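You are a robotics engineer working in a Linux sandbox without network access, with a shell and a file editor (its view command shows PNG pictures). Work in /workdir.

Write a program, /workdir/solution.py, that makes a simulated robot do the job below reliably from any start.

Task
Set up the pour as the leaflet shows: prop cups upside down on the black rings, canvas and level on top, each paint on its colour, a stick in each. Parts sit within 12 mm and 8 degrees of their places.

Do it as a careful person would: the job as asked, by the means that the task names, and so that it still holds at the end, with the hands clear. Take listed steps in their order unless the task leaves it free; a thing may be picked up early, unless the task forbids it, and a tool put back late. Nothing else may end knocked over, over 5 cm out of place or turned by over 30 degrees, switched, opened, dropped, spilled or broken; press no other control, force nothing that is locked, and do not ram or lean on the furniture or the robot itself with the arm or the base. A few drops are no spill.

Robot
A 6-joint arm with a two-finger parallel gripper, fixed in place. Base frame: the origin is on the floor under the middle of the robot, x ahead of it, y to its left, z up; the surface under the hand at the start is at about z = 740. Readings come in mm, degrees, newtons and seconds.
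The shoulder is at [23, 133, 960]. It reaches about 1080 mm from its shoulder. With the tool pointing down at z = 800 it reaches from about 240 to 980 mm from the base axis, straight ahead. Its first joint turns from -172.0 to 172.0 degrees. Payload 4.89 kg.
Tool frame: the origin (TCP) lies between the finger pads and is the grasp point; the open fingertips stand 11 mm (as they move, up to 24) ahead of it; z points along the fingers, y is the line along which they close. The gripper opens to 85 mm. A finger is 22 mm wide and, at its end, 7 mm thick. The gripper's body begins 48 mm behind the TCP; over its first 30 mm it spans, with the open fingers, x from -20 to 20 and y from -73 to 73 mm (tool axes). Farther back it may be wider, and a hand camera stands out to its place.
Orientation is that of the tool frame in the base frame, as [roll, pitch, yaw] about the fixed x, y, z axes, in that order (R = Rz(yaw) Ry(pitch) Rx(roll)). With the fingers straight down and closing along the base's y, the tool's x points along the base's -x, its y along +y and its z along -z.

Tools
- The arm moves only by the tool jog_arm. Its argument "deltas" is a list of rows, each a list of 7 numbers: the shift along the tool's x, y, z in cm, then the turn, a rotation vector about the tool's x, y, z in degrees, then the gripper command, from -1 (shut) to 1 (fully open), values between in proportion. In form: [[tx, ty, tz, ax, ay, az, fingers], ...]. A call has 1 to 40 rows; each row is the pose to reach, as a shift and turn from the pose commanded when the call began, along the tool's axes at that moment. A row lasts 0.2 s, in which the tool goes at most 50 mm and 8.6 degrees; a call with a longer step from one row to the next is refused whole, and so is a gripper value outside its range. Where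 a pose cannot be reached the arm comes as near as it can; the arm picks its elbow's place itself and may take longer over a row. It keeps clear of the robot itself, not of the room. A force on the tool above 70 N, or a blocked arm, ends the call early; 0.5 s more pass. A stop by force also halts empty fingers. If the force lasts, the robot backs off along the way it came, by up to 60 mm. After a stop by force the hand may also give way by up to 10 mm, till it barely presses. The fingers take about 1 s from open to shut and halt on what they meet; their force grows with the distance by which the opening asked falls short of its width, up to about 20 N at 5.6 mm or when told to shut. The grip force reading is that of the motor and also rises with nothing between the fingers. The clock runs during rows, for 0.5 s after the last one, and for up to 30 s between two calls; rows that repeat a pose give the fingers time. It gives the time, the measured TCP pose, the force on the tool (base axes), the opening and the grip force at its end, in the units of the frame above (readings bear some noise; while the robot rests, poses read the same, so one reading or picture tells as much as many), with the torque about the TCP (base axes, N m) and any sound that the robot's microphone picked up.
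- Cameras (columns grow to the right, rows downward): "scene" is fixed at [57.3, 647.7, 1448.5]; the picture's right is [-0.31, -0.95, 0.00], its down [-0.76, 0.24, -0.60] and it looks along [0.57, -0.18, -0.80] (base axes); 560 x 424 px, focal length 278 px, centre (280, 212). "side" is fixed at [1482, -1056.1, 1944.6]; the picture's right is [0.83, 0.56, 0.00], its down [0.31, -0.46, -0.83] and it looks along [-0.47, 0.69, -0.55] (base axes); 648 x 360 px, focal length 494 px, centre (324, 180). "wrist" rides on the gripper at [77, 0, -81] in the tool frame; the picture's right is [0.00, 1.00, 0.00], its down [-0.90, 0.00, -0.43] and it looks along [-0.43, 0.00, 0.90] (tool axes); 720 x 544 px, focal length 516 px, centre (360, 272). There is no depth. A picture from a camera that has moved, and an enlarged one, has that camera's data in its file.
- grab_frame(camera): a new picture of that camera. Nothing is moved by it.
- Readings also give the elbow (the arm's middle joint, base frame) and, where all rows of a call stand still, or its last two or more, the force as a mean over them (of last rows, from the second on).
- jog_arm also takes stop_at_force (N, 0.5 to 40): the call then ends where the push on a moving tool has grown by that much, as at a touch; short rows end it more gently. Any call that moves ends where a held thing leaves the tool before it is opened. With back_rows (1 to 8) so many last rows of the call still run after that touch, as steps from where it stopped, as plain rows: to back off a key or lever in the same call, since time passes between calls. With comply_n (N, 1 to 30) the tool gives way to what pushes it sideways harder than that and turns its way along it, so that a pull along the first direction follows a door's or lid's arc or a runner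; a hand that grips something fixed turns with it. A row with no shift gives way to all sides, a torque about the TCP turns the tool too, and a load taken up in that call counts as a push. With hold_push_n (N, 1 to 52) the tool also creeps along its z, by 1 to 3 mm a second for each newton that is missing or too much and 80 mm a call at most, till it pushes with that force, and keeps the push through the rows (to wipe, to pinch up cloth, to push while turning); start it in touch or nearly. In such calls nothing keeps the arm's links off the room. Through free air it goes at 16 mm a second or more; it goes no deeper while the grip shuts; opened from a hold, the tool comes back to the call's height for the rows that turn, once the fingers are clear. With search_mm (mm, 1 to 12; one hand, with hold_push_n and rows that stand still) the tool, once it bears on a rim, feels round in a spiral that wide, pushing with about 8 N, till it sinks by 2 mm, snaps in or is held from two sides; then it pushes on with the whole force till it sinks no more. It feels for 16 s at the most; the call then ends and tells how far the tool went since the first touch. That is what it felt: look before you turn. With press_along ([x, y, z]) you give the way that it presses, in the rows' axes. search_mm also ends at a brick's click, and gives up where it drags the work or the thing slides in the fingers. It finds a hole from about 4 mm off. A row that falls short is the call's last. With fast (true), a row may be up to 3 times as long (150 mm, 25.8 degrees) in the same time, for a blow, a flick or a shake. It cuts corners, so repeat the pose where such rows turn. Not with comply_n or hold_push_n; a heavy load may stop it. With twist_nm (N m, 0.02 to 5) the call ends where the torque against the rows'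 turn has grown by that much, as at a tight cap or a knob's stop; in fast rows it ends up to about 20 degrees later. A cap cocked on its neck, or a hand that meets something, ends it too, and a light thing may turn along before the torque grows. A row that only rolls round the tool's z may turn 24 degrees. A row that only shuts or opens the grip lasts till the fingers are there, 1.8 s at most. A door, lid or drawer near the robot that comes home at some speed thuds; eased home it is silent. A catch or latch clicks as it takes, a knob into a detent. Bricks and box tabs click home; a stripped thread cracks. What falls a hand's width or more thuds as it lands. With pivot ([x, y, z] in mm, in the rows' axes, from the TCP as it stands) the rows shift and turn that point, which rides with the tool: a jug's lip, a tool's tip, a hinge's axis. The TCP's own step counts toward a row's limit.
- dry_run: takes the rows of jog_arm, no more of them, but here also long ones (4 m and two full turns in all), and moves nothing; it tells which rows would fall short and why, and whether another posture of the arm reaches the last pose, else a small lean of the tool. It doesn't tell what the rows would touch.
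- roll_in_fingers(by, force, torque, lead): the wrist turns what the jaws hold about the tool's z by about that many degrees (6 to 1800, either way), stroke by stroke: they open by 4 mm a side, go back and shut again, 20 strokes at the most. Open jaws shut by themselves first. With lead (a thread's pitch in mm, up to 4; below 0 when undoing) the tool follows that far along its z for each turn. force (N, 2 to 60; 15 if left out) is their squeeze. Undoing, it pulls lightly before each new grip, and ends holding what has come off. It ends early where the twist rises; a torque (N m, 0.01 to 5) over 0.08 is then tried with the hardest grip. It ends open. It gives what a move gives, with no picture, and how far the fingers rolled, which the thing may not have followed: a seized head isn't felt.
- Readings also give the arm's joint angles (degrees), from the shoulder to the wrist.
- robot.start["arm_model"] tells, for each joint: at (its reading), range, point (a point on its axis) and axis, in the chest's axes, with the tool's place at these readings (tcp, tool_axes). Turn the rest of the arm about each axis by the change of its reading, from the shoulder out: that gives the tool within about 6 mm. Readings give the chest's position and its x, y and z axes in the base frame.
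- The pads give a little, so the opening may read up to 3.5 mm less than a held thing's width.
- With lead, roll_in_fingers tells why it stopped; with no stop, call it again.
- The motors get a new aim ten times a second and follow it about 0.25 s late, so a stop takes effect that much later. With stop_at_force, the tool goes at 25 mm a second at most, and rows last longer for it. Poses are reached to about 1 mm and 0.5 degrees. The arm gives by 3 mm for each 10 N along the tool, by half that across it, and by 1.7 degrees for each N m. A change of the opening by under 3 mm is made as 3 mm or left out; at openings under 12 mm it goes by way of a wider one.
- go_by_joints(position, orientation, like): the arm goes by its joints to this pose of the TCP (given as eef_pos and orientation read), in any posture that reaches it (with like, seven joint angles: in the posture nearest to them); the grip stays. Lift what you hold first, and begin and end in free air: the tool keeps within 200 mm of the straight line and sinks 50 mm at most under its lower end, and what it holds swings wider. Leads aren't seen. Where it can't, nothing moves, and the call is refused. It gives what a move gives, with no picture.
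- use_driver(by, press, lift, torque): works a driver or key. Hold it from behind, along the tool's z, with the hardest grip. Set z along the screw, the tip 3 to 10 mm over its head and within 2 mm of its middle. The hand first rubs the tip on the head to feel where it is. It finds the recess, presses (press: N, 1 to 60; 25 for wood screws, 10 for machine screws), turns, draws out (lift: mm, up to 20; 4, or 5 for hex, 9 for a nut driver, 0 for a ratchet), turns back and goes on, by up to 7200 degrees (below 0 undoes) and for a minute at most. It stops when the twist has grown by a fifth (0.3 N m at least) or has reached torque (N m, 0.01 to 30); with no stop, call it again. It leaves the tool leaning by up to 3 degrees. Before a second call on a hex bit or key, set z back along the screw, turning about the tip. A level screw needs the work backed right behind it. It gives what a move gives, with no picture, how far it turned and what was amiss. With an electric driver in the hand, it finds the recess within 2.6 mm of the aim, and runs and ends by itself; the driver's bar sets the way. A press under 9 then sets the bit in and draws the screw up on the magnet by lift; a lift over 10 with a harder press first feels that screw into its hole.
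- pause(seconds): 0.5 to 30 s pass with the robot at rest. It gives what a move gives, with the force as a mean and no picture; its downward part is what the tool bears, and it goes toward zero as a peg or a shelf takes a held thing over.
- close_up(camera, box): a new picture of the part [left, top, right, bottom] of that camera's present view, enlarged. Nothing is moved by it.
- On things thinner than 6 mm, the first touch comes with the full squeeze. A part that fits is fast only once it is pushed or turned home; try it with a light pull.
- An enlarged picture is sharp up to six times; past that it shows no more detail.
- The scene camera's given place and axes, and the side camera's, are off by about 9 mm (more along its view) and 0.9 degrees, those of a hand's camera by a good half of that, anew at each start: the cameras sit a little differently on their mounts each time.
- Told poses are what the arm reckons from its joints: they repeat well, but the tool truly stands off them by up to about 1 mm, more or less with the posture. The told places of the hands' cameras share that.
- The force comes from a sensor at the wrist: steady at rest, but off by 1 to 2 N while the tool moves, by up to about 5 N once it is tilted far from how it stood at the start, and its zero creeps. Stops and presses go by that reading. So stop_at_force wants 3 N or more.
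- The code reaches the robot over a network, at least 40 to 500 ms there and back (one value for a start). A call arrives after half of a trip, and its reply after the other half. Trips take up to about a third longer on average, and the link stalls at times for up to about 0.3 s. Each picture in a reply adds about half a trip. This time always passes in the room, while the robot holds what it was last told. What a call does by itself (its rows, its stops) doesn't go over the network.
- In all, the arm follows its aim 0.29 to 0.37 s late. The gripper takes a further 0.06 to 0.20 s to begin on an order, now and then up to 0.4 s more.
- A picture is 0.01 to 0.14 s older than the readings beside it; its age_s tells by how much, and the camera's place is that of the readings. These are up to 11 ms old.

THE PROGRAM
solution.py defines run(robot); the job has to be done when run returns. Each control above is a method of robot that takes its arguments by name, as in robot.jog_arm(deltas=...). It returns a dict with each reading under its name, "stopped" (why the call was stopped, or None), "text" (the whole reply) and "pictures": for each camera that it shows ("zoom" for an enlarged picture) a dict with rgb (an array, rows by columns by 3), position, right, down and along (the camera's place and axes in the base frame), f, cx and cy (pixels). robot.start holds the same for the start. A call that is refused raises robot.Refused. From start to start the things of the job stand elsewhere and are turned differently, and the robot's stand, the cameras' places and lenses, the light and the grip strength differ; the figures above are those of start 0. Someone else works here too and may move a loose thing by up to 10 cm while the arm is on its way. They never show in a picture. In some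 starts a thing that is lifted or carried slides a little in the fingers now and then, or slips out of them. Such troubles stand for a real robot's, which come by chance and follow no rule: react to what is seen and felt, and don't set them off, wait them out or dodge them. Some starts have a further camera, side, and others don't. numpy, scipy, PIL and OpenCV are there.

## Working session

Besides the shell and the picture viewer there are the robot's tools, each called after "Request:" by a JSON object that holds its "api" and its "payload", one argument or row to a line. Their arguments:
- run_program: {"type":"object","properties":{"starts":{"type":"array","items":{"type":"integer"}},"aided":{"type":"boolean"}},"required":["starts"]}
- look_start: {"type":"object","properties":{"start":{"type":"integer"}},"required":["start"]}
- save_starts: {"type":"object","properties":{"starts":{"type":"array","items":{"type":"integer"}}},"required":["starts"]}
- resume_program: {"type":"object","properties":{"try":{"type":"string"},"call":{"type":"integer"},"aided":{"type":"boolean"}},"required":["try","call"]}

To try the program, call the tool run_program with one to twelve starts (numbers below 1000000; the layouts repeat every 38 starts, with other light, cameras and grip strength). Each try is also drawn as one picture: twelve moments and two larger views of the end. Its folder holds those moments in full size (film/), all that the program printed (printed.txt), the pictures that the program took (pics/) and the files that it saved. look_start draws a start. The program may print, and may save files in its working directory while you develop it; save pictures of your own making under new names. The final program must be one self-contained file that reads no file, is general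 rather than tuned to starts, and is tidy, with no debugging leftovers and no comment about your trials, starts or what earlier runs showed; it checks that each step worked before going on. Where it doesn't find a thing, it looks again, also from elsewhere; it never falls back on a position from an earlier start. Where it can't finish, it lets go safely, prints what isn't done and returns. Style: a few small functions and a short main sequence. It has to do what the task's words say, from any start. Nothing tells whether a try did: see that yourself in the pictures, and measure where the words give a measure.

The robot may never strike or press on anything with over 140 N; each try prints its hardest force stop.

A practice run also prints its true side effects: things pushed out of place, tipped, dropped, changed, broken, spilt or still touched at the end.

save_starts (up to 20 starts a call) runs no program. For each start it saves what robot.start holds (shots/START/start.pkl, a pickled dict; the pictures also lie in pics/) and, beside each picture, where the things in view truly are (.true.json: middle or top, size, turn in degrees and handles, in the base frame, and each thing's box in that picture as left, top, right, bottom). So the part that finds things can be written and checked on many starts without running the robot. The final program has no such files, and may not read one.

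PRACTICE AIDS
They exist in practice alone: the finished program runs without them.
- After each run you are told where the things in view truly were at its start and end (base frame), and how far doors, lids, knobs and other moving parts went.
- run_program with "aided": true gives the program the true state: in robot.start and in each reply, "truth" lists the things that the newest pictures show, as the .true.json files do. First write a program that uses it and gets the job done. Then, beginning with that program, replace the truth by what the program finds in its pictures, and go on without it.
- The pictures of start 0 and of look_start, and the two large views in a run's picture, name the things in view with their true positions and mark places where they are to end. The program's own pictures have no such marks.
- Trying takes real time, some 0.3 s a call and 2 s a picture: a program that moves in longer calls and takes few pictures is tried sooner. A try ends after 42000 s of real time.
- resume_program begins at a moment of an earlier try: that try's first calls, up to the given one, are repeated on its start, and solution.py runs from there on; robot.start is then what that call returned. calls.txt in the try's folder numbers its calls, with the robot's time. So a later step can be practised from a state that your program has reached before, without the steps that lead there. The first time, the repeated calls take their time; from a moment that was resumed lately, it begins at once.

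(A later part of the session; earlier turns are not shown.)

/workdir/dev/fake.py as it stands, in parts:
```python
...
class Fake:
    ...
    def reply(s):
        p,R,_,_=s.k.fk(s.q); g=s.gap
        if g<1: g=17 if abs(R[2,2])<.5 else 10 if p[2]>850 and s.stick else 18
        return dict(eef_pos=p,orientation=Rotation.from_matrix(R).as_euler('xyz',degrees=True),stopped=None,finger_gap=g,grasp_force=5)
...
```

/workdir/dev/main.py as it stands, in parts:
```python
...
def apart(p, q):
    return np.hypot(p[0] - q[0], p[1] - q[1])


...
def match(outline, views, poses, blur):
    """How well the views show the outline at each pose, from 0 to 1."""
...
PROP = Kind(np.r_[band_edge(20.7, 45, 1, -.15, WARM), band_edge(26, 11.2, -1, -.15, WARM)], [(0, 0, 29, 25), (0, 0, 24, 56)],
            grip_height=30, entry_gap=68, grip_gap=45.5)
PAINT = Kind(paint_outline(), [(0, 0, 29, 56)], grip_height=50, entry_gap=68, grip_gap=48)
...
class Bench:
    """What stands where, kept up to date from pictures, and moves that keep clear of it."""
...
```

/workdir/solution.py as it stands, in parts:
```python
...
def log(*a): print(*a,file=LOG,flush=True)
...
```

```bash
cd /workdir && sed -n 330,900p dev/main.py
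```

```text
    def follow(self, poses, step=35, turn=7, **stops):
        """Goes through (position, rotation, gap) poses; tells whether it came to the last."""
        rows, (p0, R0) = [], (self.p, self.R)
        for p, R, gap in poses:
            twist = (R0.inv() * R).as_rotvec(degrees=True)
            count = int(max(np.linalg.norm(p - p0) / step, np.linalg.norm(twist) / turn)) + 1
            rows += [(p0 + (p - p0) * t, R0 * Rotation.from_rotvec(twist * t, degrees=True), gap)
                     for t in np.arange(1, count + 1) / count]
            p0, R0 = p, R
        rows.append(rows[-1])
        while rows:
            batch, rows, back = rows[:40], rows[40:], self.R.inv()
            self.gap = batch[-1][2]
            self.note(self.robot.jog_arm(deltas=[np.r_[back.apply(p - self.p) / 10, (back * R).as_rotvec(degrees=True),
                                                       2 * gap / OPEN - 1].tolist() for p, R, gap in batch], **stops))
            if 'left the tool' in (self.reply['stopped'] or '') and self.holds():
                rows = batch[np.argmin([np.linalg.norm(p - self.p) for p, _, _ in batch]) + 1:] + rows
            elif self.reply['stopped'] or np.linalg.norm(batch[-1][0] - self.p) > 6:
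                return False
        return True

    def move(self, p, R=None, gap=None, **options):
        return self.follow([(p, self.R if R is None else R, self.gap if gap is None else gap)], **options)

    def grip(self, gap):
        """Sets the opening and waits until the fingers are still."""
        self.gap = gap
        self.note(self.robot.jog_arm(deltas=[[0, 0, 0, 0, 0, 0, 2 * gap / OPEN - 1]]))
        still = 0
        for _ in range(12):
            before = self.reply['finger_gap']
            self.note(self.robot.pause(seconds=.5))
            still = still + 1 if abs(self.reply['finger_gap'] - before) < .7 else 0
            if still == 2:
                break

    def holds(self, width=None):
        if width or not self.gap:
            return abs(self.reply['finger_gap'] - width) < 4 if width else self.reply['finger_gap'] > 5
        return self.reply['grasp_force'] > .7

    def swing(self, *postures):
        for joints in postures:
            p, turn = self.forward(joints)[:2]
            self.note(self.robot.go_by_joints(position=p.tolist(), like=joints.tolist(),
                                              orientation=Rotation.from_matrix(turn).as_euler('xyz', degrees=True).tolist()))


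# ---------------------------------------------------------------- the bench

@dataclass(eq=False)
class Part:
    name: str
    kind: Kind
    pose: np.ndarray
    tracked: bool = True

    def covers(self, points, margin=0):
        return np.any([within(points, self.pose, a, b, r + margin) for a, b, r, _ in self.kind.solids], 0)

    def sits_at(self, goal, tolerance=5):
        turned = abs(wrap(self.pose[3] - goal[3], self.kind.symmetry)) if self.kind.symmetry else 0
        return apart(self.pose, goal) < tolerance and abs(self.pose[2] - goal[2]) < 6 and turned < tolerance * .7


class Bench:
    """What stands where, kept up to date from pictures, and moves that keep clear of it."""
    CELL, CORNER, MIDDLE = 3, -300, np.array([520., 480, TABLE])

    def __init__(self, robot):
        self.arm, self.parts, self.mount, self.tray = Arm(robot), [], np.zeros(6), None
        self.full_slots = list(SLOTS)

    def every(self, kind):
        return [part for part in self.parts if part.kind is kind]

    def on_tray(self, place, z=TRAY_FLOOR):
        return riding(self.tray.pose, place + UP * (z - TRAY_FLOOR))

    def sticks(self):
        return [Part('stick', STICK, riding(holder.pose, slot)) for holder in self.every(HOLDER) for slot in self.full_slots]

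    def photo(self):
        return View(self.arm.robot.grab_frame(camera='wrist')['pictures']['wrist'], self.arm.gap, self.mount)

    def ground(self, point):
        """The height of the surface on which a thing at this point would stand."""
        if any(canvas.covers(point) and canvas.pose[2] == PROP_TOP for canvas in self.every(CANVAS)):
            return CANVAS_TOP
        return TRAY_FLOOR if self.tray.covers(point) else TABLE

    def relocate(self, part, views, centre, radius):
        """Searches for a part that is not where it was; tells whether it was found."""
        rivals = [other for other in self.every(part.kind) if other is not part]
        found = [pose for pose, score in part.kind.search(views, centre, radius, 8)
                 if score > SURE + .05 and not any(other.covers(pose) for other in rivals)]
        if found:
            part.pose = min(found, key=lambda pose: apart(pose, centre))
            if part.kind.grip_height:
                part.pose[2] = self.ground(part.pose)
        return bool(found)

    def track(self, part, view):
        """Updates the pose of a part that the view should show; tells whether it was seen."""
        if view.shows(placed(part.kind.outline[:, :3], part.pose)).mean() < .7:
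            return False
        pose, score = part.kind.refine([view], part.pose, 4)
        if score < SURE:
            return self.relocate(part, [view], part.pose, 130)
        part.pose = pose
        return True

    def look(self):
        view = self.photo()
        return view, [part for part in self.parts if part.tracked and self.track(part, view)]

    def inspect(self, point, distance, turn=0):
        """Looks at a point from that far away, with the camera turned that much from the robot's side."""
        for lean in (0, 12, 24, 36):
            R = down(bearing(point) + turn, lean)
            p = point[:3] - R.apply(np.array([-.43, 0, .9]) * distance + (77, 0, -81))
            if self.arm.reaches(p, R):
                self.travel(p, bearing(point) + turn, lean, OPEN)
                break
        return self.look()

    def sweep(self, radius, z, lean):
        """Pictures of the whole table, taken on an arc above everything on it."""
        views = []
        for azimuth in sorted(range(-4, 82, 17), reverse=bearing(self.arm.p) > 40):
            self.travel(at(unit(azimuth) * radius, z), azimuth, lean, OPEN)
            views.append(self.photo())
        return views

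    def seek(self, part):
        """Finds a part from further back, then from either side, then anywhere on the table."""
        for distance, turn in ((330, 0), (400, 45), (400, -45)):
            view, seen = self.inspect(part.pose, distance, turn)
            if part in seen or self.relocate(part, [view], part.pose, 300):
                return
        if not self.relocate(part, self.sweep(560, 1150, 10), at(part.pose, TABLE), 800):
            raise Unfinished(f'the {part.name} cannot be found standing as it should')

    def heights(self, margin, without=None):
        """A function that gives the top of whatever stands within the margin of each point."""
        steps = np.arange(self.CORNER, 1300, self.CELL)
        cells = np.stack(np.meshgrid(steps, steps, indexing='ij'), -1)
        tops = np.full(cells.shape[:2], float(TABLE))
        for part in self.parts + self.sticks():
            for a, b, rounding, height in part.kind.solids if part is not without else ():
                tops = np.maximum(tops, within(cells, part.pose, a, b, rounding + margin) * (part.pose[2] + height))

        def top(points):
            cell = np.clip(np.rint((points[..., :2] - self.CORNER) / self.CELL), 0, len(steps) - 1).astype(int)
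            return tops[cell[..., 0], cell[..., 1]]
        return top

    def stances(self, part, pose, headings, leans):
        """Each (heading, lean) in which the open hand fits around a part at this pose, the roomiest and plainest first."""
        shape, now = hand_shape(part.kind.entry_gap), bearing(self.arm.R.apply(Y)) - 90
        options = sorted(product(headings, leans), key=lambda pair: 6 * abs(pair[1]) + .5 * abs(wrap(pair[0] - now))
                         + .6 * abs(wrap(pair[0] - bearing(pose))))
        for margin in (14, 8, 3):
            top = self.heights(margin, part)
            for heading, lean in options:
                R = down(heading, lean)
                p = grip_point(part, pose, R)
                points = p + R.apply(shape)
                if (points[:, 2] > top(points) + 2).all() and self.arm.reaches(p, R) and self.arm.reaches(above(p), R):
                    yield heading, lean

    def travel(self, goal, heading, lean, gap, load=None):
        """Goes to a pose over or around what is in the way; a load stays as low as it safely can."""
        arm, start = self.arm, self.arm.p
        heading_now = bearing(arm.R.apply(Y)) - 90
        lean_now = np.degrees(np.arcsin(arm.R.apply(UP) @ unit(heading_now)))
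        ends = [bearing(p) - 15 + wrap(h - bearing(p) + 15) for p, h in ((start, heading_now), (goal, heading))]
        count = int(max(apart(start, goal) / 18, abs(ends[1] - ends[0]) / 6, abs(lean - lean_now) / 6)) + 3
        progress = np.linspace(0, 1, count) ** 2
        if np.hypot(*goal[:2]) > np.hypot(*start[:2]):
            progress = 1 - progress[::-1]
        turns = [down(ends[0] + t * (ends[1] - ends[0]), lean_now + t * (lean - lean_now)) for t in progress]
        shape = hand_shape(max(gap, arm.gap))
        if load:
            a, b, rounding, _ = load.kind.solids[0]
            underside = circle(rounding, 0)[0] if rounding else oblong(a, b, 0)[0]
            shape = np.r_[shape, arm.R.inv().apply(placed(underside, load.pose) - start)]
        swept, top, plans = np.array([R.apply(shape) for R in turns]), self.heights(12, load), []
        for route in self.routes(start, goal, count, 7 if load else 3):
            needed = (top(route[:, None] + swept) - swept[..., 2]).max(1) + 14
            route[:, 2] = np.maximum(route[:, 2], np.max([needed, np.r_[needed[1:], 0], np.r_[0, needed[:-1]]], 0))
            length = np.linalg.norm(np.diff(np.r_[[start], route, [goal]], axis=0), axis=1).sum()
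            plans.append((length * (1 + (route[:, 2] - start[2]).mean() / 20 if load else 1), route))
        for _, route in sorted(plans, key=lambda plan: plan[0])[:60]:
            if all(arm.reaches(p, R) for p, R in zip(route[1:], turns[1:])):
                poses = [(route[0], arm.R, arm.gap)] + [(p, R, gap) for p, R in zip(route, turns)]
                if arm.follow(poses) or load and not arm.holds():
                    return
                break
        raise Unfinished('the way is blocked')

    def routes(self, start, goal, count, choices):
        """The straight way, and detours that stay behind the tray's front edge, over the table."""
        yield along([start, goal], count)
        side, way = unit(bearing(goal - start) + 90), goal - start
        offsets = np.linspace(-25, 25, 2 * choices + 1) * choices
        for (t, u), a, b in product(((.05, .95), (.3, .7)), offsets, offsets):
            corners = [start, start + way * t + side * a, start + way * u + side * b, goal]
            if not self.tray or all((p - self.tray.pose[:3]) @ unit(self.away()) > -120 for p in corners[1:3]):
                yield along(corners, count)

    def away(self, pose=None):
        """The heading across the tray, or another oblong, that points away from the robot."""
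        pose = self.tray.pose if pose is None else pose
        return bearing(pose) + wrap(pose[3] + 90 - bearing(pose), 180)


def grip_point(part, pose, R):
    return at(pose, pose[2] + part.kind.grip_height - 10) - R.apply(UP) * 10


def above(p):
    return at(p, max(HOVER, p[2] + 40))


# ---------------------------------------------------------------- finding everything

def find_tray(bench, views):
    """Finds the tray and calibrates the camera on its marks."""
    guesses = [np.r_[pose[:3] - unit(pose[3] + turn) * SPOTS[:, 0].mean(), pose[3] + turn]
               for pose, _ in PALETTE.search(views, at(bench.MIDDLE, TRAY_FLOOR), 600, 3) for turn in (0, 180)]
    tray = max(guesses, key=lambda guess: len(mark_sightings(views, guess)))
    for turn in (80, -80):
        heading = bench.away(tray) + turn
        bench.travel(at(tray[:3] - unit(heading) * 110, 1060), heading, 0, OPEN)
        views.append(bench.photo())
    bench.mount, tray = calibrate(views, tray)
    bench.tray = Part('tray', TRAY, tray)
    bench.parts.append(bench.tray)


WANTED = (('canvas', CANVAS, BLOCK_TOP, 1), ('prop cup', PROP, TABLE, 4), ('paint cup', PAINT, TABLE, 4),
          ('level', LEVEL, TABLE, 1), ('stick holder', HOLDER, TABLE, 1), ('leaflet', LEAFLET, TABLE, 1))


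def find_parts(bench, views):
    """Adds the parts that the views show to the bench; returns the names of those still missing."""
    for name, kind, z, count in WANTED:
        if len(bench.every(kind)) < count:
            margin = 120 if kind is LEAFLET else 10

            def free(places):
                return ~np.any([part.covers(places, margin) for part in bench.parts], 0)
            for pose, score in kind.search(views, at(bench.MIDDLE, z), 720, 2 * count + 4, free):
                if score > SURE and free(pose) and len(bench.every(kind)) < count:
                    bench.parts.append(Part(name, kind, pose, kind is not LEAFLET))
    return [name for name, kind, _, count in WANTED if len(bench.every(kind)) < count]


def survey(bench):
    """Finds all parts; returns each paint cup with the spot of its colour."""
    bench.arm.move(at(bench.arm.p, max(bench.arm.p[2], 1060)), gap=OPEN)
    views = bench.sweep(560, 1150, 10)
    find_tray(bench, views)
    if find_parts(bench, views):
        views += bench.sweep(700, 1080, 15)
        missing = find_parts(bench, views)
        if missing:
            raise Unfinished('not found: ' + ', '.join(missing))
    bench.parts.append(Part('block', BLOCK, bench.every(CANVAS)[0].pose - (0, 0, 40, 0), False))
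    paints = bench.every(PAINT)
    spot_hues = [mean_hue(views, spot + circle(12, 0)[0]) for spot in placed(SPOTS, bench.tray.pose)]
    cup_hues = [mean_hue(views, placed(np.r_[circle(24, 32)[0], circle(10, 42)[0]], cup.pose)) for cup in paints]
    order = linear_sum_assignment(abs(wrap(np.subtract.outer(spot_hues, cup_hues))))[1]
    return [(paints[i], spot) for i, spot in zip(order, SPOTS)]


# ---------------------------------------------------------------- cups and level

def plan_grip(bench, part, goal):
    """Headings at the part and at its goal, and one lean for both, so that the part arrives upright."""
    def headings(pose):
        return pose[3] + np.array([0, 180]) if part.kind.symmetry else bench.away() + np.arange(0, 360, 15)

    at_goal = cache(lambda lean: next(bench.stances(part, goal, headings(goal), [lean]), None))
    for heading, lean in bench.stances(part, part.pose, headings(part.pose), range(-40, 41, 8)):
        if at_goal(lean):
            return heading, at_goal(lean)[0], lean
    raise Unfinished(f'there is no room for the hand at the {part.name}')


def hover(bench, part, goal):
    """Brings the open hand over a part until a last look finds it there; returns the plan for the grip."""
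    for _ in range(TRIES):
        expected = part.pose.copy()
        first, last, lean = plan_grip(bench, part, goal)
        p = above(grip_point(part, expected, down(first, lean)))
        bench.travel(p, first, lean, max(part.kind.entry_gap, 60))
        bench.arm.move(p)
        if part not in bench.look()[1]:
            bench.seek(part)
        elif part.sits_at(expected):
            return first + (wrap(part.pose[3] - expected[3], 180) if part.kind.symmetry else 0), last, lean
    raise Unfinished(f'the {part.name} cannot be approached')


def take(arm, part, R):
    """Grips a part from above; tells whether it is held."""
    p = grip_point(part, part.pose, R)
    arm.move(at(p, arm.p[2]), R, part.kind.entry_gap)
    if not arm.move(p, step=10, stop_at_force=5):
        return False
    arm.grip(part.kind.grip_gap)
    return arm.holds()


def let_go(arm, gap):
    arm.grip(gap)
    arm.move(above(arm.p), step=15)


def put(bench, part, goal):
    """Carries a cup or the level to its goal, as often as it takes for a look to find it there."""
    arm = bench.arm
    for _ in range(TRIES + 1):
        first, last, lean = hover(bench, part, goal)
        if part.sits_at(goal):
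            return
        if take(arm, part, down(first, lean)):
            p = grip_point(part, goal, down(last, lean))
            bench.travel(p + 14 * UP, last, lean, arm.gap, part)
            if arm.holds():
                arm.move(p + 14 * UP, step=15)
                arm.move(p - UP, step=1.5, stop_at_force=3)
                part.pose = goal.copy()
            else:
                part.pose[:3] = at(arm.p, bench.ground(arm.p))
        let_go(arm, part.kind.entry_gap)
    raise Unfinished(f'the {part.name} does not stay in its place')


def put_all(bench, jobs, z=TRAY_FLOOR):
    """Puts parts on their places on the tray, until one look from above finds them all there."""
    for _ in range(TRIES):
        for part, place in jobs:
            if not part.sits_at(bench.on_tray(place, z), 7):
                put(bench, part, bench.on_tray(place, z))
        middle = bench.on_tray(np.mean([place for _, place in jobs], 0), z + 30)
        seen = bench.inspect(middle, 340, bench.away() - bearing(middle))[1]
        for part in [part for part, _ in jobs if part not in seen]:
            bench.seek(part)
        if all(part.sits_at(bench.on_tray(place, z), 7) for part, place in jobs):
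            return
    raise Unfinished(f'the {jobs[0][0].name} does not stay in its place')


def set_props(bench):
    """The nearest props, which need the least lean, go to the rings with the least room."""
    props = sorted(bench.every(PROP), key=lambda prop: np.hypot(*prop.pose[:2]))
    rings = sorted(RINGS, key=lambda ring: apart(bench.on_tray(ring), bench.every(CANVAS)[0].pose))
    put_all(bench, list(zip(props, rings)))


# ---------------------------------------------------------------- canvas

def overhang(bench, canvas):
    """How far the canvas lies to the left of its block's middle."""
    return (canvas.pose - bench.every(BLOCK)[0].pose)[:3] @ unit(bench.away(canvas.pose) + 90)


def view_canvas(bench, canvas):
    if canvas not in bench.inspect(canvas.pose, 340, bench.away(canvas.pose) - bearing(canvas.pose))[1]:
        bench.seek(canvas)


def slide_canvas(bench):
    """Pushes the canvas along its block, off the tray and far enough for a finger to pass under it."""
    arm, canvas = bench.arm, bench.every(CANVAS)[0]
    for _ in range(TRIES):
        view_canvas(bench, canvas)
        if overhang(bench, canvas) > 17:
            return
        heading = bench.away(canvas.pose) + 90
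        touch = at(canvas.pose[:3] - unit(heading) * 112.5, BLOCK_TOP + 15)
        bench.travel(at(touch - unit(heading) * 10, HOVER), heading, 0, OPEN)
        if arm.move(touch - unit(heading) * 10, step=10, stop_at_force=5):
            arm.move(touch + unit(heading) * (22 - overhang(bench, canvas)), step=4, stop_at_force=10)
            arm.move(arm.p - unit(heading) * 6)
        arm.move(at(arm.p, HOVER))
    raise Unfinished('the canvas does not slide on its block')


def jaws(bench, pose, offset, skew, tilt, lift, gap, depth=24):
    """The hand on the canvas's near edge, which rests on the lower pad, lifted by so much."""
    heading = bench.away(pose)
    R = down(heading, 90 - tilt) * Rotation.from_euler('ZY', [90, skew], degrees=True)
    rest = pose[:3] - unit(heading) * 76 + unit(heading + 90) * offset + UP * lift
    return rest + R.apply([0, gap / 2, depth - fingertip(gap)]), R, gap


def carry_canvas(bench, canvas, goal):
    """Takes the canvas by its near edge, beside the block, and lays it on the props."""
    arm, pose = bench.arm, canvas.pose
    for skew in range(0, 41, 5):
        offset = 54 - overhang(bench, canvas) + skew / 4 if pose[2] < PROP_TOP else 0
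        grip = (offset, skew)
        if all(arm.reaches(*jaws(bench, where, *grip, 8, lift, OPEN, depth)[:2], HAND_LEVEL)
               for where in (pose, goal) for lift in (-3, 60) for depth in (-20, 24)):
            break
    else:
        raise Unfinished('the canvas is out of reach')
    front, R, _ = jaws(bench, pose, *grip, 8, -3, OPEN, -20)
    entered = (arm.follow([(at(front, 910), R, OPEN), (front, R, OPEN)], 25)
               and arm.follow([jaws(bench, pose, *grip, 8, -3, OPEN)], 8, stop_at_force=6))
    if entered:
        arm.follow([jaws(bench, pose, *grip, 8, min(20, 2.3 * k - 3), OPEN - 5 * k) for k in range(1, 14)])
        arm.move(jaws(bench, pose, *grip, 8, 20, 17)[0], gap=0)
        arm.grip(0)
        if not (arm.holds(17) and arm.move(at(arm.p, 850), step=10)
                and arm.move(*jaws(bench, goal, *grip, 5, 45, 17, 27)[:2], step=20, turn=4) and arm.holds(17)):
            raise Unfinished('the canvas is not held')
        arm.move(jaws(bench, goal, *grip, 5, 21, 17, 27)[0], step=10)
        arm.move(jaws(bench, goal, *grip, 5, 12, 17, 27)[0], step=1, stop_at_force=3)
        arm.follow([(arm.p + UP * max(0, k - 8), arm.R, 17 + 4 * k) for k in range(1, 12)])
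        canvas.pose = goal.copy()
    arm.move(arm.p - arm.R.apply(UP) * 45, step=10)
    p, turn = arm.forward(HAND_LEVEL)[:2]
    arm.follow([(at(arm.p, 880), arm.R, arm.gap), (p, Rotation.from_matrix(turn), OPEN)])


def lay_canvas(bench):
    arm, canvas = bench.arm, bench.every(CANVAS)[0]
    goal, halfway = bench.on_tray(RINGS.mean(0), PROP_TOP), .6 * HAND_DOWN + .4 * HAND_LEVEL
    slide_canvas(bench)
    for prop in bench.every(PROP):
        prop.tracked = False
    bench.tray.tracked = False
    for _ in range(TRIES):
        bench.travel(at(unit(55) * 520, 1120), 55, 0, OPEN)
        arm.swing(halfway, HAND_LEVEL)
        carry_canvas(bench, canvas, goal)
        arm.swing(halfway, HAND_DOWN)
        view_canvas(bench, canvas)
        if canvas.sits_at(goal, 7):
            canvas.tracked = False
            return
    raise Unfinished('the canvas does not lie square on the props')


# ---------------------------------------------------------------- sticks

def draw_stick(bench):
    """Draws the next stick out of the holder; returns it and the hand's lean."""
    arm, holder = bench.arm, bench.every(HOLDER)[0]
    for _ in range(TRIES):
        bench.full_slots.sort(key=lambda slot: apart(riding(holder.pose, slot), bench.tray.pose))
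        stick, heading = bench.sticks()[0], bench.away(holder.pose)
        lean = next((lean for lean in range(8, 41, 4) if arm.reaches(at(stick.pose, 925), down(heading, lean))), 40)
        p = above(grip_point(stick, stick.pose, down(heading, lean)))
        bench.travel(p, heading, lean, 50)
        arm.move(p)
        pose, score = STICK.search([bench.look()[0]], stick.pose, 9, 1)[0]
        if score > SURE:
            stick.pose = pose
            if take(arm, stick, arm.R) and arm.holds(10) and arm.move(arm.p + UP * 45, step=10):
                stick.pose[2] += 45
                del bench.full_slots[0]
                return stick, lean
            let_go(arm, STICK.entry_gap)
        bench.seek(holder)
    raise Unfinished('no stick can be drawn from the holder')


def stand_stick(bench, stick, lean, cup):
    """Lowers the held stick into a cup and leans it on the rim."""
    arm, heading, across = bench.arm, bench.away(), unit(bench.tray.pose[3] + 90)
    foot, sense = cup.pose[:3] + 3 * UP - 11 * across, np.sign(across @ unit(heading))

    def holding(rise, tilt):
        R = down(heading, lean - sense * tilt)
        axis = UP * np.cos(np.radians(tilt)) + across * np.sin(np.radians(tilt))
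        return foot + UP * rise + axis * (STICK.grip_height - 10) - R.apply(UP) * 10, R, 0

    bench.travel(holding(68, 0)[0], heading, lean, 0, stick)
    if arm.holds(10):
        arm.follow([holding(68, 0), holding(14, 0)], 15)
        arm.follow([holding(14 - 2 * k, 5 * k) for k in range(1, 5)])
        arm.follow([holding(0, 20)], 1, stop_at_force=3)
    arm.grip(30)
    arm.move(arm.p + UP * 40, gap=60, step=15)


def add_sticks(bench, cups):
    for cup in cups:
        stand_stick(bench, *draw_stick(bench), cup)
        expected = riding(np.r_[cup.pose[:3], bench.tray.pose[3]], 22 * Y)
        pose, score = STIRRER.search([bench.look()[0]], expected, 12)[0]
        if score < SURE:
            raise Unfinished('a stick is not in its cup')
        bench.parts.append(Part('stick', STIRRER, pose, False))


# ---------------------------------------------------------------- the job

def run(robot):
    bench = Bench(robot)
    try:
        paints = survey(bench)
        slide_canvas(bench)
        set_props(bench)
        lay_canvas(bench)
        put_all(bench, [(bench.every(LEVEL)[0], RINGS.mean(0))], CANVAS_TOP)
        put_all(bench, paints)
        add_sticks(bench, [cup for cup, _ in paints])
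        print('The pour is set up.')
    except (Unfinished, robot.Refused) as trouble:
        print(f'Not done: {trouble}')
    bench.arm.move(at(bench.arm.p, max(bench.arm.p[2], 960)))
```

View /workdir/start0/pics/000_scene.png

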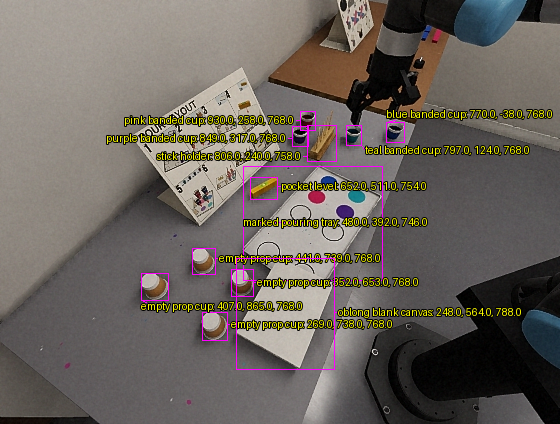

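```bash
cd /workdir && ls runs | tail -30 && cat dev/fake.py && cat dev/fakeall.sh && cat dev/tile.py && cat dev/common.py && ls runs/$(ls runs | tail -1)
```

```text
014_start0
014_start1
014_start2
014_start4
014_start5
014_start7
014_start8
014_start9
015_start0
015_start12
015_start13
015_start5
015_start7
015_start8
016_start3
017_start3
018_start38
018_start39
018_start45
018_start46
018_start51
018_start54
018_start58
018_start66
018_start69
018_start71
019_start0
020_start3
020_start46
020_start8
import sys,pickle,time,traceback; sys.path.insert(0,'/workdir/dev')
import numpy as np, main as M
from main import *
from base import Kin
from common import truth,start
np.set_printoptions(precision=0,suppress=True,linewidth=200)
K6=[0,1,3,4,5,6]
class Fake:
    class Refused(Exception): pass
    def __init__(s,i):
        s.start=start(i); s.k=Kin(s.start); s.q=np.array(s.start['joint angles'])[K6]; s.gap=85; s.notes=[]; s.rows=0; s.spare=np.full(6,999.)
    def reply(s):
        p,R,_,_=s.k.fk(s.q); g=s.gap
        if g<1: g=17 if abs(R[2,2])<.5 else 10 if p[2]>850 and s.stick else 18
        return dict(eef_pos=p,orientation=Rotation.from_matrix(R).as_euler('xyz',degrees=True),stopped=None,finger_gap=g,grasp_force=5)
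    stick=False
    def jog_arm(s,deltas,**kw):
        p0,R0,_,_=s.k.fk(s.q); last=np.zeros(7); assert len(deltas)<=40
        for d in np.array(deltas):
            assert np.linalg.norm(d[:3]-last[:3])<5 and (Rotation.from_rotvec(last[3:6],degrees=True).inv()*Rotation.from_rotvec(d[3:6],degrees=True)).magnitude()<np.radians(8.6); last=d
            p=p0+R0@d[:3]*10; R=R0@Rotation.from_rotvec(d[3:6],degrees=True).as_matrix(); q=s.k.ik(p,R,s.q); s.gap=(d[6]+1)*42.5; s.rows+=1
            if q is None or (q<s.k.range[:,0]).any() or (q>s.k.range[:,1]).any():
                s.notes.append(('short',[f.name for f in traceback.extract_stack()[-5:-2]],p,q)); break
            s.spare=np.minimum(s.spare,np.minimum(q-s.k.range[:,0],s.k.range[:,1]-q)); s.q=q
        return s.reply()
    def pause(s,seconds): return s.reply()
    def go_by_joints(s,position,orientation,like): s.q=np.array(like)[K6]; return s.reply()
def one(i):
    r=Fake(i); T=truth(i); L=[]
    def survey(b):
        b.sweep(560,1150,10)
        for key,name,kind,z in (('tray','tray',TRAY,744),('blank','canvas',CANVAS,780),('prop','prop',PROP,740),('banded','paint',PAINT,740),('level','level',LEVEL,740),('holder','holder',HOLDER,740),('leaflet','leaflet',LEAFLET,740)):
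            for t in T:
                if key in t['name']: b.parts.append(Part(name,kind,np.array([*t['centre'][:2],z,t['yaw']])))
        b.tray=b.parts[0]
        for turn in (80,-80):
            h=b.away()+turn; b.travel(at(b.tray.pose[:3]-unit(h)*110,1060),h,0,OPEN)
        b.parts.append(Part('block',BLOCK,b.every(CANVAS)[0].pose-(0,0,40,0),False))
        c=b.every(CANVAS)[0]; c.pose[:3]+=22*unit(b.away(c.pose)+90)
        if not b.every(HOLDER):
            st=[t for t in T if 'stir' in t['name']]
            b.parts.append(Part('holder',HOLDER,np.r_[np.mean([t['centre'][:2] for t in st],0),740,st[0]['yaw']] if st else np.array([800,300,740,-45.])))
        return list(zip(b.every(PAINT),SPOTS))
    M.survey=survey; Bench.photo=lambda s:None; Bench.track=lambda *a:True
    def search(k,v,c,*a): r.stick=True; return [(c.copy(),1)]
    Kind.search=search
    st=M.plan_grip; tr=Bench.travel; jw=M.jaws
    def stance(b,part,goal):
        h,h2,l=st(b,part,goal)
        if abs(l)>8 and not part.sits_at(goal): L.append('%s:%d>%d/%d'%(part.name[:3],wrap(h-bearing(part.pose)),wrap(h2-bearing(goal)),l))
        return h,h2,l
    sk=[]
    def jaws(b,pose,off,skew,*a): sk.append(skew); return jw(b,pose,off,skew,*a)
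    M.plan_grip=stance; M.jaws=jaws; t0=time.time()
    print(i,end=' '); M.run(r); M.plan_grip=st; M.jaws=jw
    print('   %.0fs rows'%(time.time()-t0),r.rows,'skew',sk[-1:],'spare',r.spare,' '.join(dict.fromkeys(L)),r.notes[:2] or '',flush=True)
for i in map(int,sys.argv[1:]): one(i)
cd /workdir; (python dev/fake.py $(seq 0 2 37) > /tmp/a.txt 2>&1 &  python dev/fake.py $(seq 1 2 37) > /tmp/b.txt 2>&1; wait); cat /tmp/a.txt /tmp/b.txt | sed -z 's/ The pour is set up.\n//g' | sed 's/rows [0-9]* //; s/spare \[[^]]*\]//' | cut -c1-250
import sys,cv2,numpy as np
out,cols,w=sys.argv[1],int(sys.argv[2]),int(sys.argv[3])
ims=[]
for f in sys.argv[4:]:
    im=cv2.imread(f); im=cv2.resize(im,(w,int(w*im.shape[0]/im.shape[1])),interpolation=cv2.INTER_AREA)
    cv2.putText(im,f.split('/')[-1][:-4],(4,14),0,0.45,(0,255,0),1); ims.append(im)
h=max(i.shape[0] for i in ims)
ims=[np.pad(i,((0,h-i.shape[0]),(0,0),(0,0))) for i in ims]
while len(ims)%cols: ims.append(ims[0]*0)
cv2.imwrite(out,np.vstack([np.hstack(ims[j:j+cols]) for j in range(0,len(ims),cols)]))
import pickle,json,numpy as np,cv2,glob,os
def truth(i):
    T={}
    for c in ('scene','wrist','side'):
        f=f'/workdir/shots/{i}/pics/000_{c}.true.json'
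        if os.path.exists(f):
            for t in json.load(open(f))['things']: T[(t['name'],tuple(t['centre']))]=t
    return list(T.values())
def start(i): return pickle.load(open(f'/workdir/shots/{i}/start.pkl','rb'))
def loadpic(png):
    d=json.load(open(png[:-4]+'.json')); d={k:(np.array(v) if isinstance(v,list) else v) for k,v in d.items()}
    d['rgb']=cv2.imread(png)[:,:,::-1].copy(); return d
def proj(c,P):
    d=np.asarray(P,float)-c['position']; z=d@c['along']
    return np.stack([c['cx']+c['f']*(d@c['right'])/z,c['cy']+c['f']*(d@c['down'])/z],-1)
def hit(c,uv,z):
    uv=np.asarray(uv,float); r=c['along']+((uv[...,0]-c['cx'])/c['f'])[...,None]*c['right']+((uv[...,1]-c['cy'])/c['f'])[...,None]*c['down']
    return c['position']+r*((z-c['position'][2])/r[...,2])[...,None]
calls.txt
film
film.png
log.txt
pics
printed.txt
solution.py
```

```bash
cd /workdir && python - <<'E'
import re
s=open('dev/main.py').read()
s=s.replace("grip_height=30, entry_gap=68, grip_gap=45.5)","grip_height=39, entry_gap=68, grip_gap=44.5)")
s=s.replace("return self.reply['grasp_force'] > .7","return self.reply['grasp_force'] > .45")
open('dev/main.py','w').write(s)
E
cat > dev/harness.py <<'E'


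# ================= dev harness
import traceback as _tb, time as _time
_L = open('log.txt', 'w', buffering=1)
def _f(v, n=0): return '[' + ' '.join('%.*f' % (n, x) for x in v) + ']'
class _Logged:
    def __init__(s, r): s.r, s.start, s.Refused, s.n = r, r.start, r.Refused, 0
    def __getattr__(s, name):
        def call(**kw):
            s.n += 1
            who = '/'.join(f.name for f in _tb.extract_stack()[:-1] if f.name not in ('run', '<module>', 'call', '<listcomp>') and 'solution' in f.filename)
            try: o = getattr(s.r, name)(**kw)
            except s.Refused as e:
                print(s.n, name, who, 'REFUSED', e, file=_L); raise
            if name == 'grab_frame':
                print(s.n, 'PIC', who, file=_L)
                for t in o.get('truth') or []: print('      truth', t['name'], _f(t['centre'], 1), t.get('yaw'), file=_L)
            else:
                print(s.n, 't%.0f' % o['t'], name[:3] + str(len(kw.get('deltas', ''))), who, _f(o['eef_pos']), _f(o['orientation']), 'F', _f(o['contact_force'], 1), 'g%.1f/%.1f' % (o['finger_gap'], o['grasp_force']),
                      ('STOP:' + o['stopped'][-40:]) if o['stopped'] else '', ('HEARD:' + str(o['heard'])) if o.get('heard') else '', file=_L)
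            return o
        return call
_look = Bench.look
def _look2(b):
    before = {p: p.pose.copy() for p in b.parts}
    v, seen = _look(b)
    for p in seen:
        d = apart(before[p], p.pose)
        print('    saw', p.name, _f(p.pose, 1), 'd%.1f' % d, 's%.2f' % match(p.kind.outline, [v], p.pose, 2), 'JUMP' if d > 8 else '', file=_L)
    return v, seen
Bench.look = _look2
_survey = survey
def survey(b):
    t = _time.time(); o = _survey(b)
    print('  mount', _f(b.mount, 1), 'cpu %.0f' % (_time.time() - t), file=_L)
    for p in b.parts: print('  part', p.name, _f(p.pose, 1), file=_L)
    return o
_run = run
def run(robot):
    try: _run(_Logged(robot))
    except Exception:
        print(_tb.format_exc()[-600:])
E
cat > dev/build.sh <<'E'
cd /workdir; cat dev/main.py dev/harness.py > solution.py; python -c "import solution" && rm -f log.txt
E
bash dev/build.sh; bash dev/fakeall.sh
```

```text
0   14s skew [0]   
2   14s skew [0]   
4   14s skew [0]  pai:6>-42/16 
6   15s skew [0]  pai:11>51/16 
8   15s skew [15]   
10   15s skew [0]  pro:-2>10/16 
12   17s skew [0]   
14   15s skew [0]   
16   16s skew [10]   
18   15s skew [0]   
20   15s skew [15]  pro:-12>7/32 
22   14s skew [0]   
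24   14s skew [0]  pro:-5>1/16 
26   13s skew [0]   
28   13s skew [0]   
30   12s skew [0]   
32   12s skew [0]   
34   12s skew [0]  pro:4>12/16 
36   12s skew [0]  pro:4>4/16 pro:0>3/24 
1   15s skew [0]  pro:-2>5/24 pai:0>11/24 
3   15s skew [0]   
5   15s skew [0]   
7   15s skew [0]  pai:-7>-62/24 
9   16s skew [0]   
11   16s skew [0]  pai:9>37/16 
13   16s skew [0]   
15   15s skew [0]   
17   15s skew [0]  pro:0>5/16 pro:-8>6/16 
19   15s skew [0]   
21   14s skew [0]   
23   14s skew [0]   
25   14s skew [0]   
27   12s skew [0]  pro:-3>-3/16 
29   12s skew [0]   
31   12s skew [0]  lev:79>69/16 pai:8>44/16 
33   12s skew [0]  pro:0>0/16 pro:-5>0/32 [('short', ['one', 'run', 'move'], array([738., 512., 926.]), None)]
35   12s skew [0]  pai:-10>33/32 
37   12s skew [0]   
```

Request:
{"api": "run_program", "payload": {
  "starts": [100,101]
}}

```text
start 100: the program ran to its end; ended at 149 s after 47 calls; force stops 0; side effects: none; picture: runs/021_start100/film.png
truly, at the start (base frame, mm): marked pouring tray middle [490.0, 483.0, 746.0], turned -44.0 degrees; empty prop cup middle [324.0, 734.0, 768.0], turned -33.0 degrees; empty prop cup middle [222.0, 810.0, 768.0], turned -77.0 degrees; empty prop cup middle [421.0, 787.0, 768.0], turned -31.0 degrees; empty prop cup middle [395.0, 917.0, 768.0], turned -28.0 degrees; oblong blank canvas middle [186.0, 644.0, 788.0], turned -48.0 degrees; pocket level middle [723.0, 488.0, 754.0], turned -35.0 degrees; pink banded cup middle [700.0, 201.0, 768.0], turned -53.0 degrees; short stir stick middle [711.0, 320.0, 803.0], turned -44.0 degrees; blue banded cup middle [891.0, 388.0, 768.0], turned 147.0 degrees; short stir stick middle [740.0, 293.0, 803.0], turned -44.0 degrees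; purple banded cup middle [935.0, 277.0, 768.0], turned 10.0 degrees; short stir stick middle [767.0, 267.0, 803.0], turned 136.0 degrees; teal banded cup middle [863.0, 144.0, 768.0], turned 161.0 degrees; short stir stick middle [796.0, 240.0, 803.0], turned 136.0 degrees; stick holder middle [754.0, 280.0, 758.0], turned -44.0 degrees
truly, at the end (base frame, mm): marked pouring tray middle [490.0, 483.0, 746.0], turned -44.0 degrees; empty prop cup middle [324.0, 734.0, 768.0], turned -33.0 degrees; empty prop cup middle [222.0, 810.0, 768.0], turned -77.0 degrees; empty prop cup middle [421.0, 787.0, 768.0], turned -31.0 degrees; empty prop cup middle [395.0, 917.0, 768.0], turned -28.0 degrees; oblong blank canvas middle [172.0, 661.0, 788.0], turned -48.0 degrees; pocket level middle [723.0, 488.0, 754.0], turned -35.0 degrees; pink banded cup middle [700.0, 201.0, 768.0], turned -53.0 degrees; short stir stick middle [711.0, 320.0, 803.0], turned -44.0 degrees; blue banded cup middle [891.0, 388.0, 768.0], turned 147.0 degrees; short stir stick middle [740.0, 293.0, 803.0], turned -44.0 degrees; purple banded cup middle [935.0, 277.0, 768.0], turned 10.0 degrees; short stir stick middle [767.0, 267.0, 803.0], turned 136.0 degrees; teal banded cup middle [863.0, 144.0, 768.0], turned 161.0 degrees; short stir stick middle [796.0, 240.0, 803.0], turned 136.0 degrees; canvas rest block middle [186.0, 645.0, 760.0], turned -48.0 degrees
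Not done: the canvas does not slide on its block

start 101: the program ran to its end; ended at 390 s after 144 calls; force stops 0; side effects: none; picture: runs/021_start101/film.png
truly, at the start (base frame, mm): marked pouring tray middle [410.0, 458.0, 746.0], turned -38.0 degrees; empty prop cup middle [233.0, 696.0, 768.0], turned -51.0 degrees; empty prop cup middle [170.0, 753.0, 768.0], turned -57.0 degrees; empty prop cup middle [279.0, 771.0, 768.0], turned -28.0 degrees; empty prop cup middle [218.0, 864.0, 768.0], turned -46.0 degrees; oblong blank canvas middle [122.0, 589.0, 788.0], turned -52.0 degrees; pocket level middle [769.0, 444.0, 754.0], turned -113.0 degrees; pink banded cup middle [508.0, 120.0, 768.0], turned -46.0 degrees; short stir stick middle [650.0, 302.0, 803.0], turned -45.0 degrees; blue banded cup middle [641.0, 123.0, 768.0], turned -98.0 degrees; short stir stick middle [678.0, 273.0, 803.0], turned -45.0 degrees; purple banded cup middle [785.0, 316.0, 768.0], turned -42.0 degrees; short stir stick middle [704.0, 247.0, 803.0], turned 135.0 degrees; teal banded cup middle [803.0, 109.0, 768.0], turned -103.0 degrees; short stir stick middle [732.0, 218.0, 803.0], turned 135.0 degrees; stick holder middle [691.0, 260.0, 758.0], turned -45.0 degrees
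truly, at the end (base frame, mm): marked pouring tray middle [410.0, 458.0, 746.0], turned -38.0 degrees; empty prop cup middle [243.0, 518.0, 772.0], turned -52.0 degrees; empty prop cup middle [315.0, 607.0, 772.0], turned -71.0 degrees; empty prop cup middle [374.0, 415.0, 772.0], turned -43.0 degrees; empty prop cup middle [445.0, 504.0, 772.0], turned -62.0 degrees; oblong blank canvas middle [109.0, 607.0, 788.0], turned -52.0 degrees; pocket level middle [769.0, 444.0, 754.0], turned -113.0 degrees; pink banded cup middle [508.0, 120.0, 768.0], turned -46.0 degrees; blue banded cup middle [641.0, 123.0, 768.0], turned -98.0 degrees; purple banded cup middle [785.0, 316.0, 768.0], turned -42.0 degrees; teal banded cup middle [803.0, 109.0, 768.0], turned -103.0 degrees; canvas rest block middle [122.0, 589.0, 760.0], turned -52.0 degrees
Not done: the canvas does not lie square on the props
```

```bash
cd /workdir && cut -c1-220 runs/021_start100/log.txt | grep -v "^    saw" | head -80; grep "saw canvas" runs/021_start100/log.txt
```

```text
1 t1 jog2 survey/survey/move/follow [553 235 1078] [-180 0 180] F [0.0 0.0 0.1] g85.2/0.0  
2 t6 jog20 survey/survey/sweep/travel/follow [558 -40 1150] [180 10 176] F [-0.1 0.6 0.0] g85.2/0.1  
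3 PIC survey/survey/sweep/photo
4 t10 jog14 survey/survey/sweep/travel/follow [545 126 1150] [-180 10 -167] F [-0.4 -0.2 0.5] g85.2/0.1  
5 PIC survey/survey/sweep/photo
6 t14 jog14 survey/survey/sweep/travel/follow [485 280 1151] [-180 10 -150] F [-0.3 -0.1 0.3] g85.2/0.0  
7 PIC survey/survey/sweep/photo
8 t18 jog14 survey/survey/sweep/travel/follow [381 409 1150] [180 10 -133] F [-0.1 -0.4 0.2] g85.2/0.0  
9 PIC survey/survey/sweep/photo
10 t22 jog14 survey/survey/sweep/travel/follow [246 504 1150] [180 10 -116] F [-0.2 0.1 0.4] g85.2/0.2  
11 PIC survey/survey/sweep/photo
12 t26 jog14 survey/survey/sweep/travel/follow [87 552 1149] [-180 10 -99] F [-0.2 -0.9 0.2] g85.2/0.1  
13 PIC survey/survey/sweep/photo
14 t36 jog32 survey/survey/find_tray/travel/follow [555 402 1058] [180 0 -53] F [-0.9 -0.1 0.3] g85.2/0.1  
15 PIC survey/survey/find_tray/photo
16 t45 jog40 survey/survey/find_tray/travel/follow [402 546 1060] [-180 -0 151] F [0.4 0.1 -0.6] g85.2/0.1  
17 t46 jog2 survey/survey/find_tray/travel/follow [399 549 1060] [-180 -0 146] F [0.0 0.5 -0.3] g85.2/0.0  
18 PIC survey/survey/find_tray/photo
  mount [-1.9 -3.5 2.7 0.1 0.2 -0.1] cpu 44
  part tray [490.6 483.8 744.0 315.9]
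  part canvas [187.6 644.2 780.0 132.0]
  part prop cup [422.1 787.3 740.0 0.0]
  part prop cup [325.4 734.7 740.0 0.0]
  part prop cup [223.5 810.4 740.0 0.0]
  part prop cup [396.4 916.7 740.0 0.0]
  part paint cup [700.8 200.5 740.0 0.0]
  part paint cup [891.3 387.0 740.0 0.0]
  part paint cup [863.3 144.0 740.0 0.0]
  part paint cup [935.3 276.3 740.0 0.0]
  part level [723.9 487.6 740.0 144.5]
  part stick holder [755.8 280.1 740.0 136.4]
  part leaflet [705.2 764.4 740.0 307.5]
  part block [187.6 644.2 740.0 132.0]
19 t75 jog23 slide_canvas/view_canvas/inspect/travel/follow [136 599 1004] [180 0 -138] F [0.4 0.7 0.2] g85.2/0.1  
20 PIC slide_canvas/view_canvas/inspect/_look2/look/photo
21 t81 jog26 slide_canvas/travel/follow [270 553 830] [180 -0 -48] F [-0.3 0.2 0.5] g85.2/0.1  
22 t84 jog5 slide_canvas/move/follow [269 553 795] [180 -0 -48] F [0.1 -0.1 0.8] g85.2/0.0  
23 t86 jog9 slide_canvas/move/follow [248 577 796] [180 -0 -48] F [0.1 0.0 -0.4] g85.2/0.1  
24 t88 jog2 slide_canvas/move/follow [252 573 796] [180 -0 -48] F [-0.2 0.4 -0.3] g85.2/0.0  
25 t89 jog2 slide_canvas/move/follow [252 572 830] [180 -0 -48] F [0.2 0.6 0.1] g85.2/0.0  
26 t95 jog26 slide_canvas/view_canvas/inspect/travel/follow [136 598 1005] [-180 0 -138] F [0.2 0.5 -0.5] g85.2/0.0  
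27 PIC slide_canvas/view_canvas/inspect/_look2/look/photo
28 t102 jog26 slide_canvas/travel/follow [264 561 829] [180 0 -48] F [-0.4 0.3 0.1] g85.2/0.2  
29 t104 jog5 slide_canvas/move/follow [266 560 795] [180 0 -48] F [0.0 -0.2 0.1] g85.2/0.1  
30 t106 jog8 slide_canvas/move/follow [248 578 795] [180 0 -48] F [1.2 -0.3 0.1] g85.2/0.0  
31 t107 jog2 slide_canvas/move/follow [253 574 795] [180 0 -48] F [0.2 0.8 -0.3] g85.2/0.0  
32 t109 jog2 slide_canvas/move/follow [252 574 830] [-180 0 -48] F [0.5 0.2 -0.7] g85.2/0.0  
33 t115 jog25 slide_canvas/view_canvas/inspect/travel/follow [131 603 1005] [-180 0 -137] F [0.7 0.2 -0.5] g85.2/0.0  
34 PIC slide_canvas/view_canvas/inspect/_look2/look/photo
35 t121 jog25 slide_canvas/travel/follow [264 560 829] [180 0 -47] F [0.2 0.5 0.4] g85.2/0.1  
36 t123 jog5 slide_canvas/move/follow [265 561 796] [180 0 -47] F [0.2 -0.1 0.4] g85.2/0.1  
37 t125 jog7 slide_canvas/move/follow [249 578 795] [180 0 -47] F [0.7 -0.1 0.2] g85.2/0.1  
38 t127 jog2 slide_canvas/move/follow [253 574 795] [180 0 -47] F [0.7 0.5 -0.2] g85.2/0.0  
39 t128 jog2 slide_canvas/move/follow [253 574 830] [180 0 -47] F [0.1 0.5 -0.5] g85.2/0.0  
40 t134 jog26 slide_canvas/view_canvas/inspect/travel/follow [130 604 1004] [-180 0 -137] F [0.4 0.4 0.0] g85.2/0.0  
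41 PIC slide_canvas/view_canvas/inspect/_look2/look/photo
42 t140 jog25 slide_canvas/travel/follow [264 560 830] [180 0 -48] F [-0.1 0.0 -0.1] g85.2/0.0  
43 t143 jog5 slide_canvas/move/follow [265 561 795] [180 0 -48] F [-0.4 -0.1 0.4] g85.2/0.0  
44 t145 jog7 slide_canvas/move/follow [250 578 795] [180 0 -48] F [0.8 -0.6 0.2] g85.2/0.0  
45 t146 jog2 slide_canvas/move/follow [253 574 795] [180 0 -48] F [-0.7 0.4 0.1] g85.2/0.0  
46 t148 jog3 slide_canvas/move/follow [253 574 830] [180 0 -48] F [0.2 0.5 -0.3] g85.2/0.1  
47 t149 jog5 move/follow [253 574 960] [180 0 -48] F [0.7 0.2 -0.5] g85.2/0.1  
    saw canvas [186.9 644.4 780.0 132.1] d0.7 s0.64 
    saw canvas [182.5 650.1 780.0 132.7] d7.2 s0.43 
    saw canvas [181.6 650.8 780.0 132.8] d1.1 s0.42 
    saw canvas [181.8 650.9 780.0 132.8] d0.2 s0.42 
```

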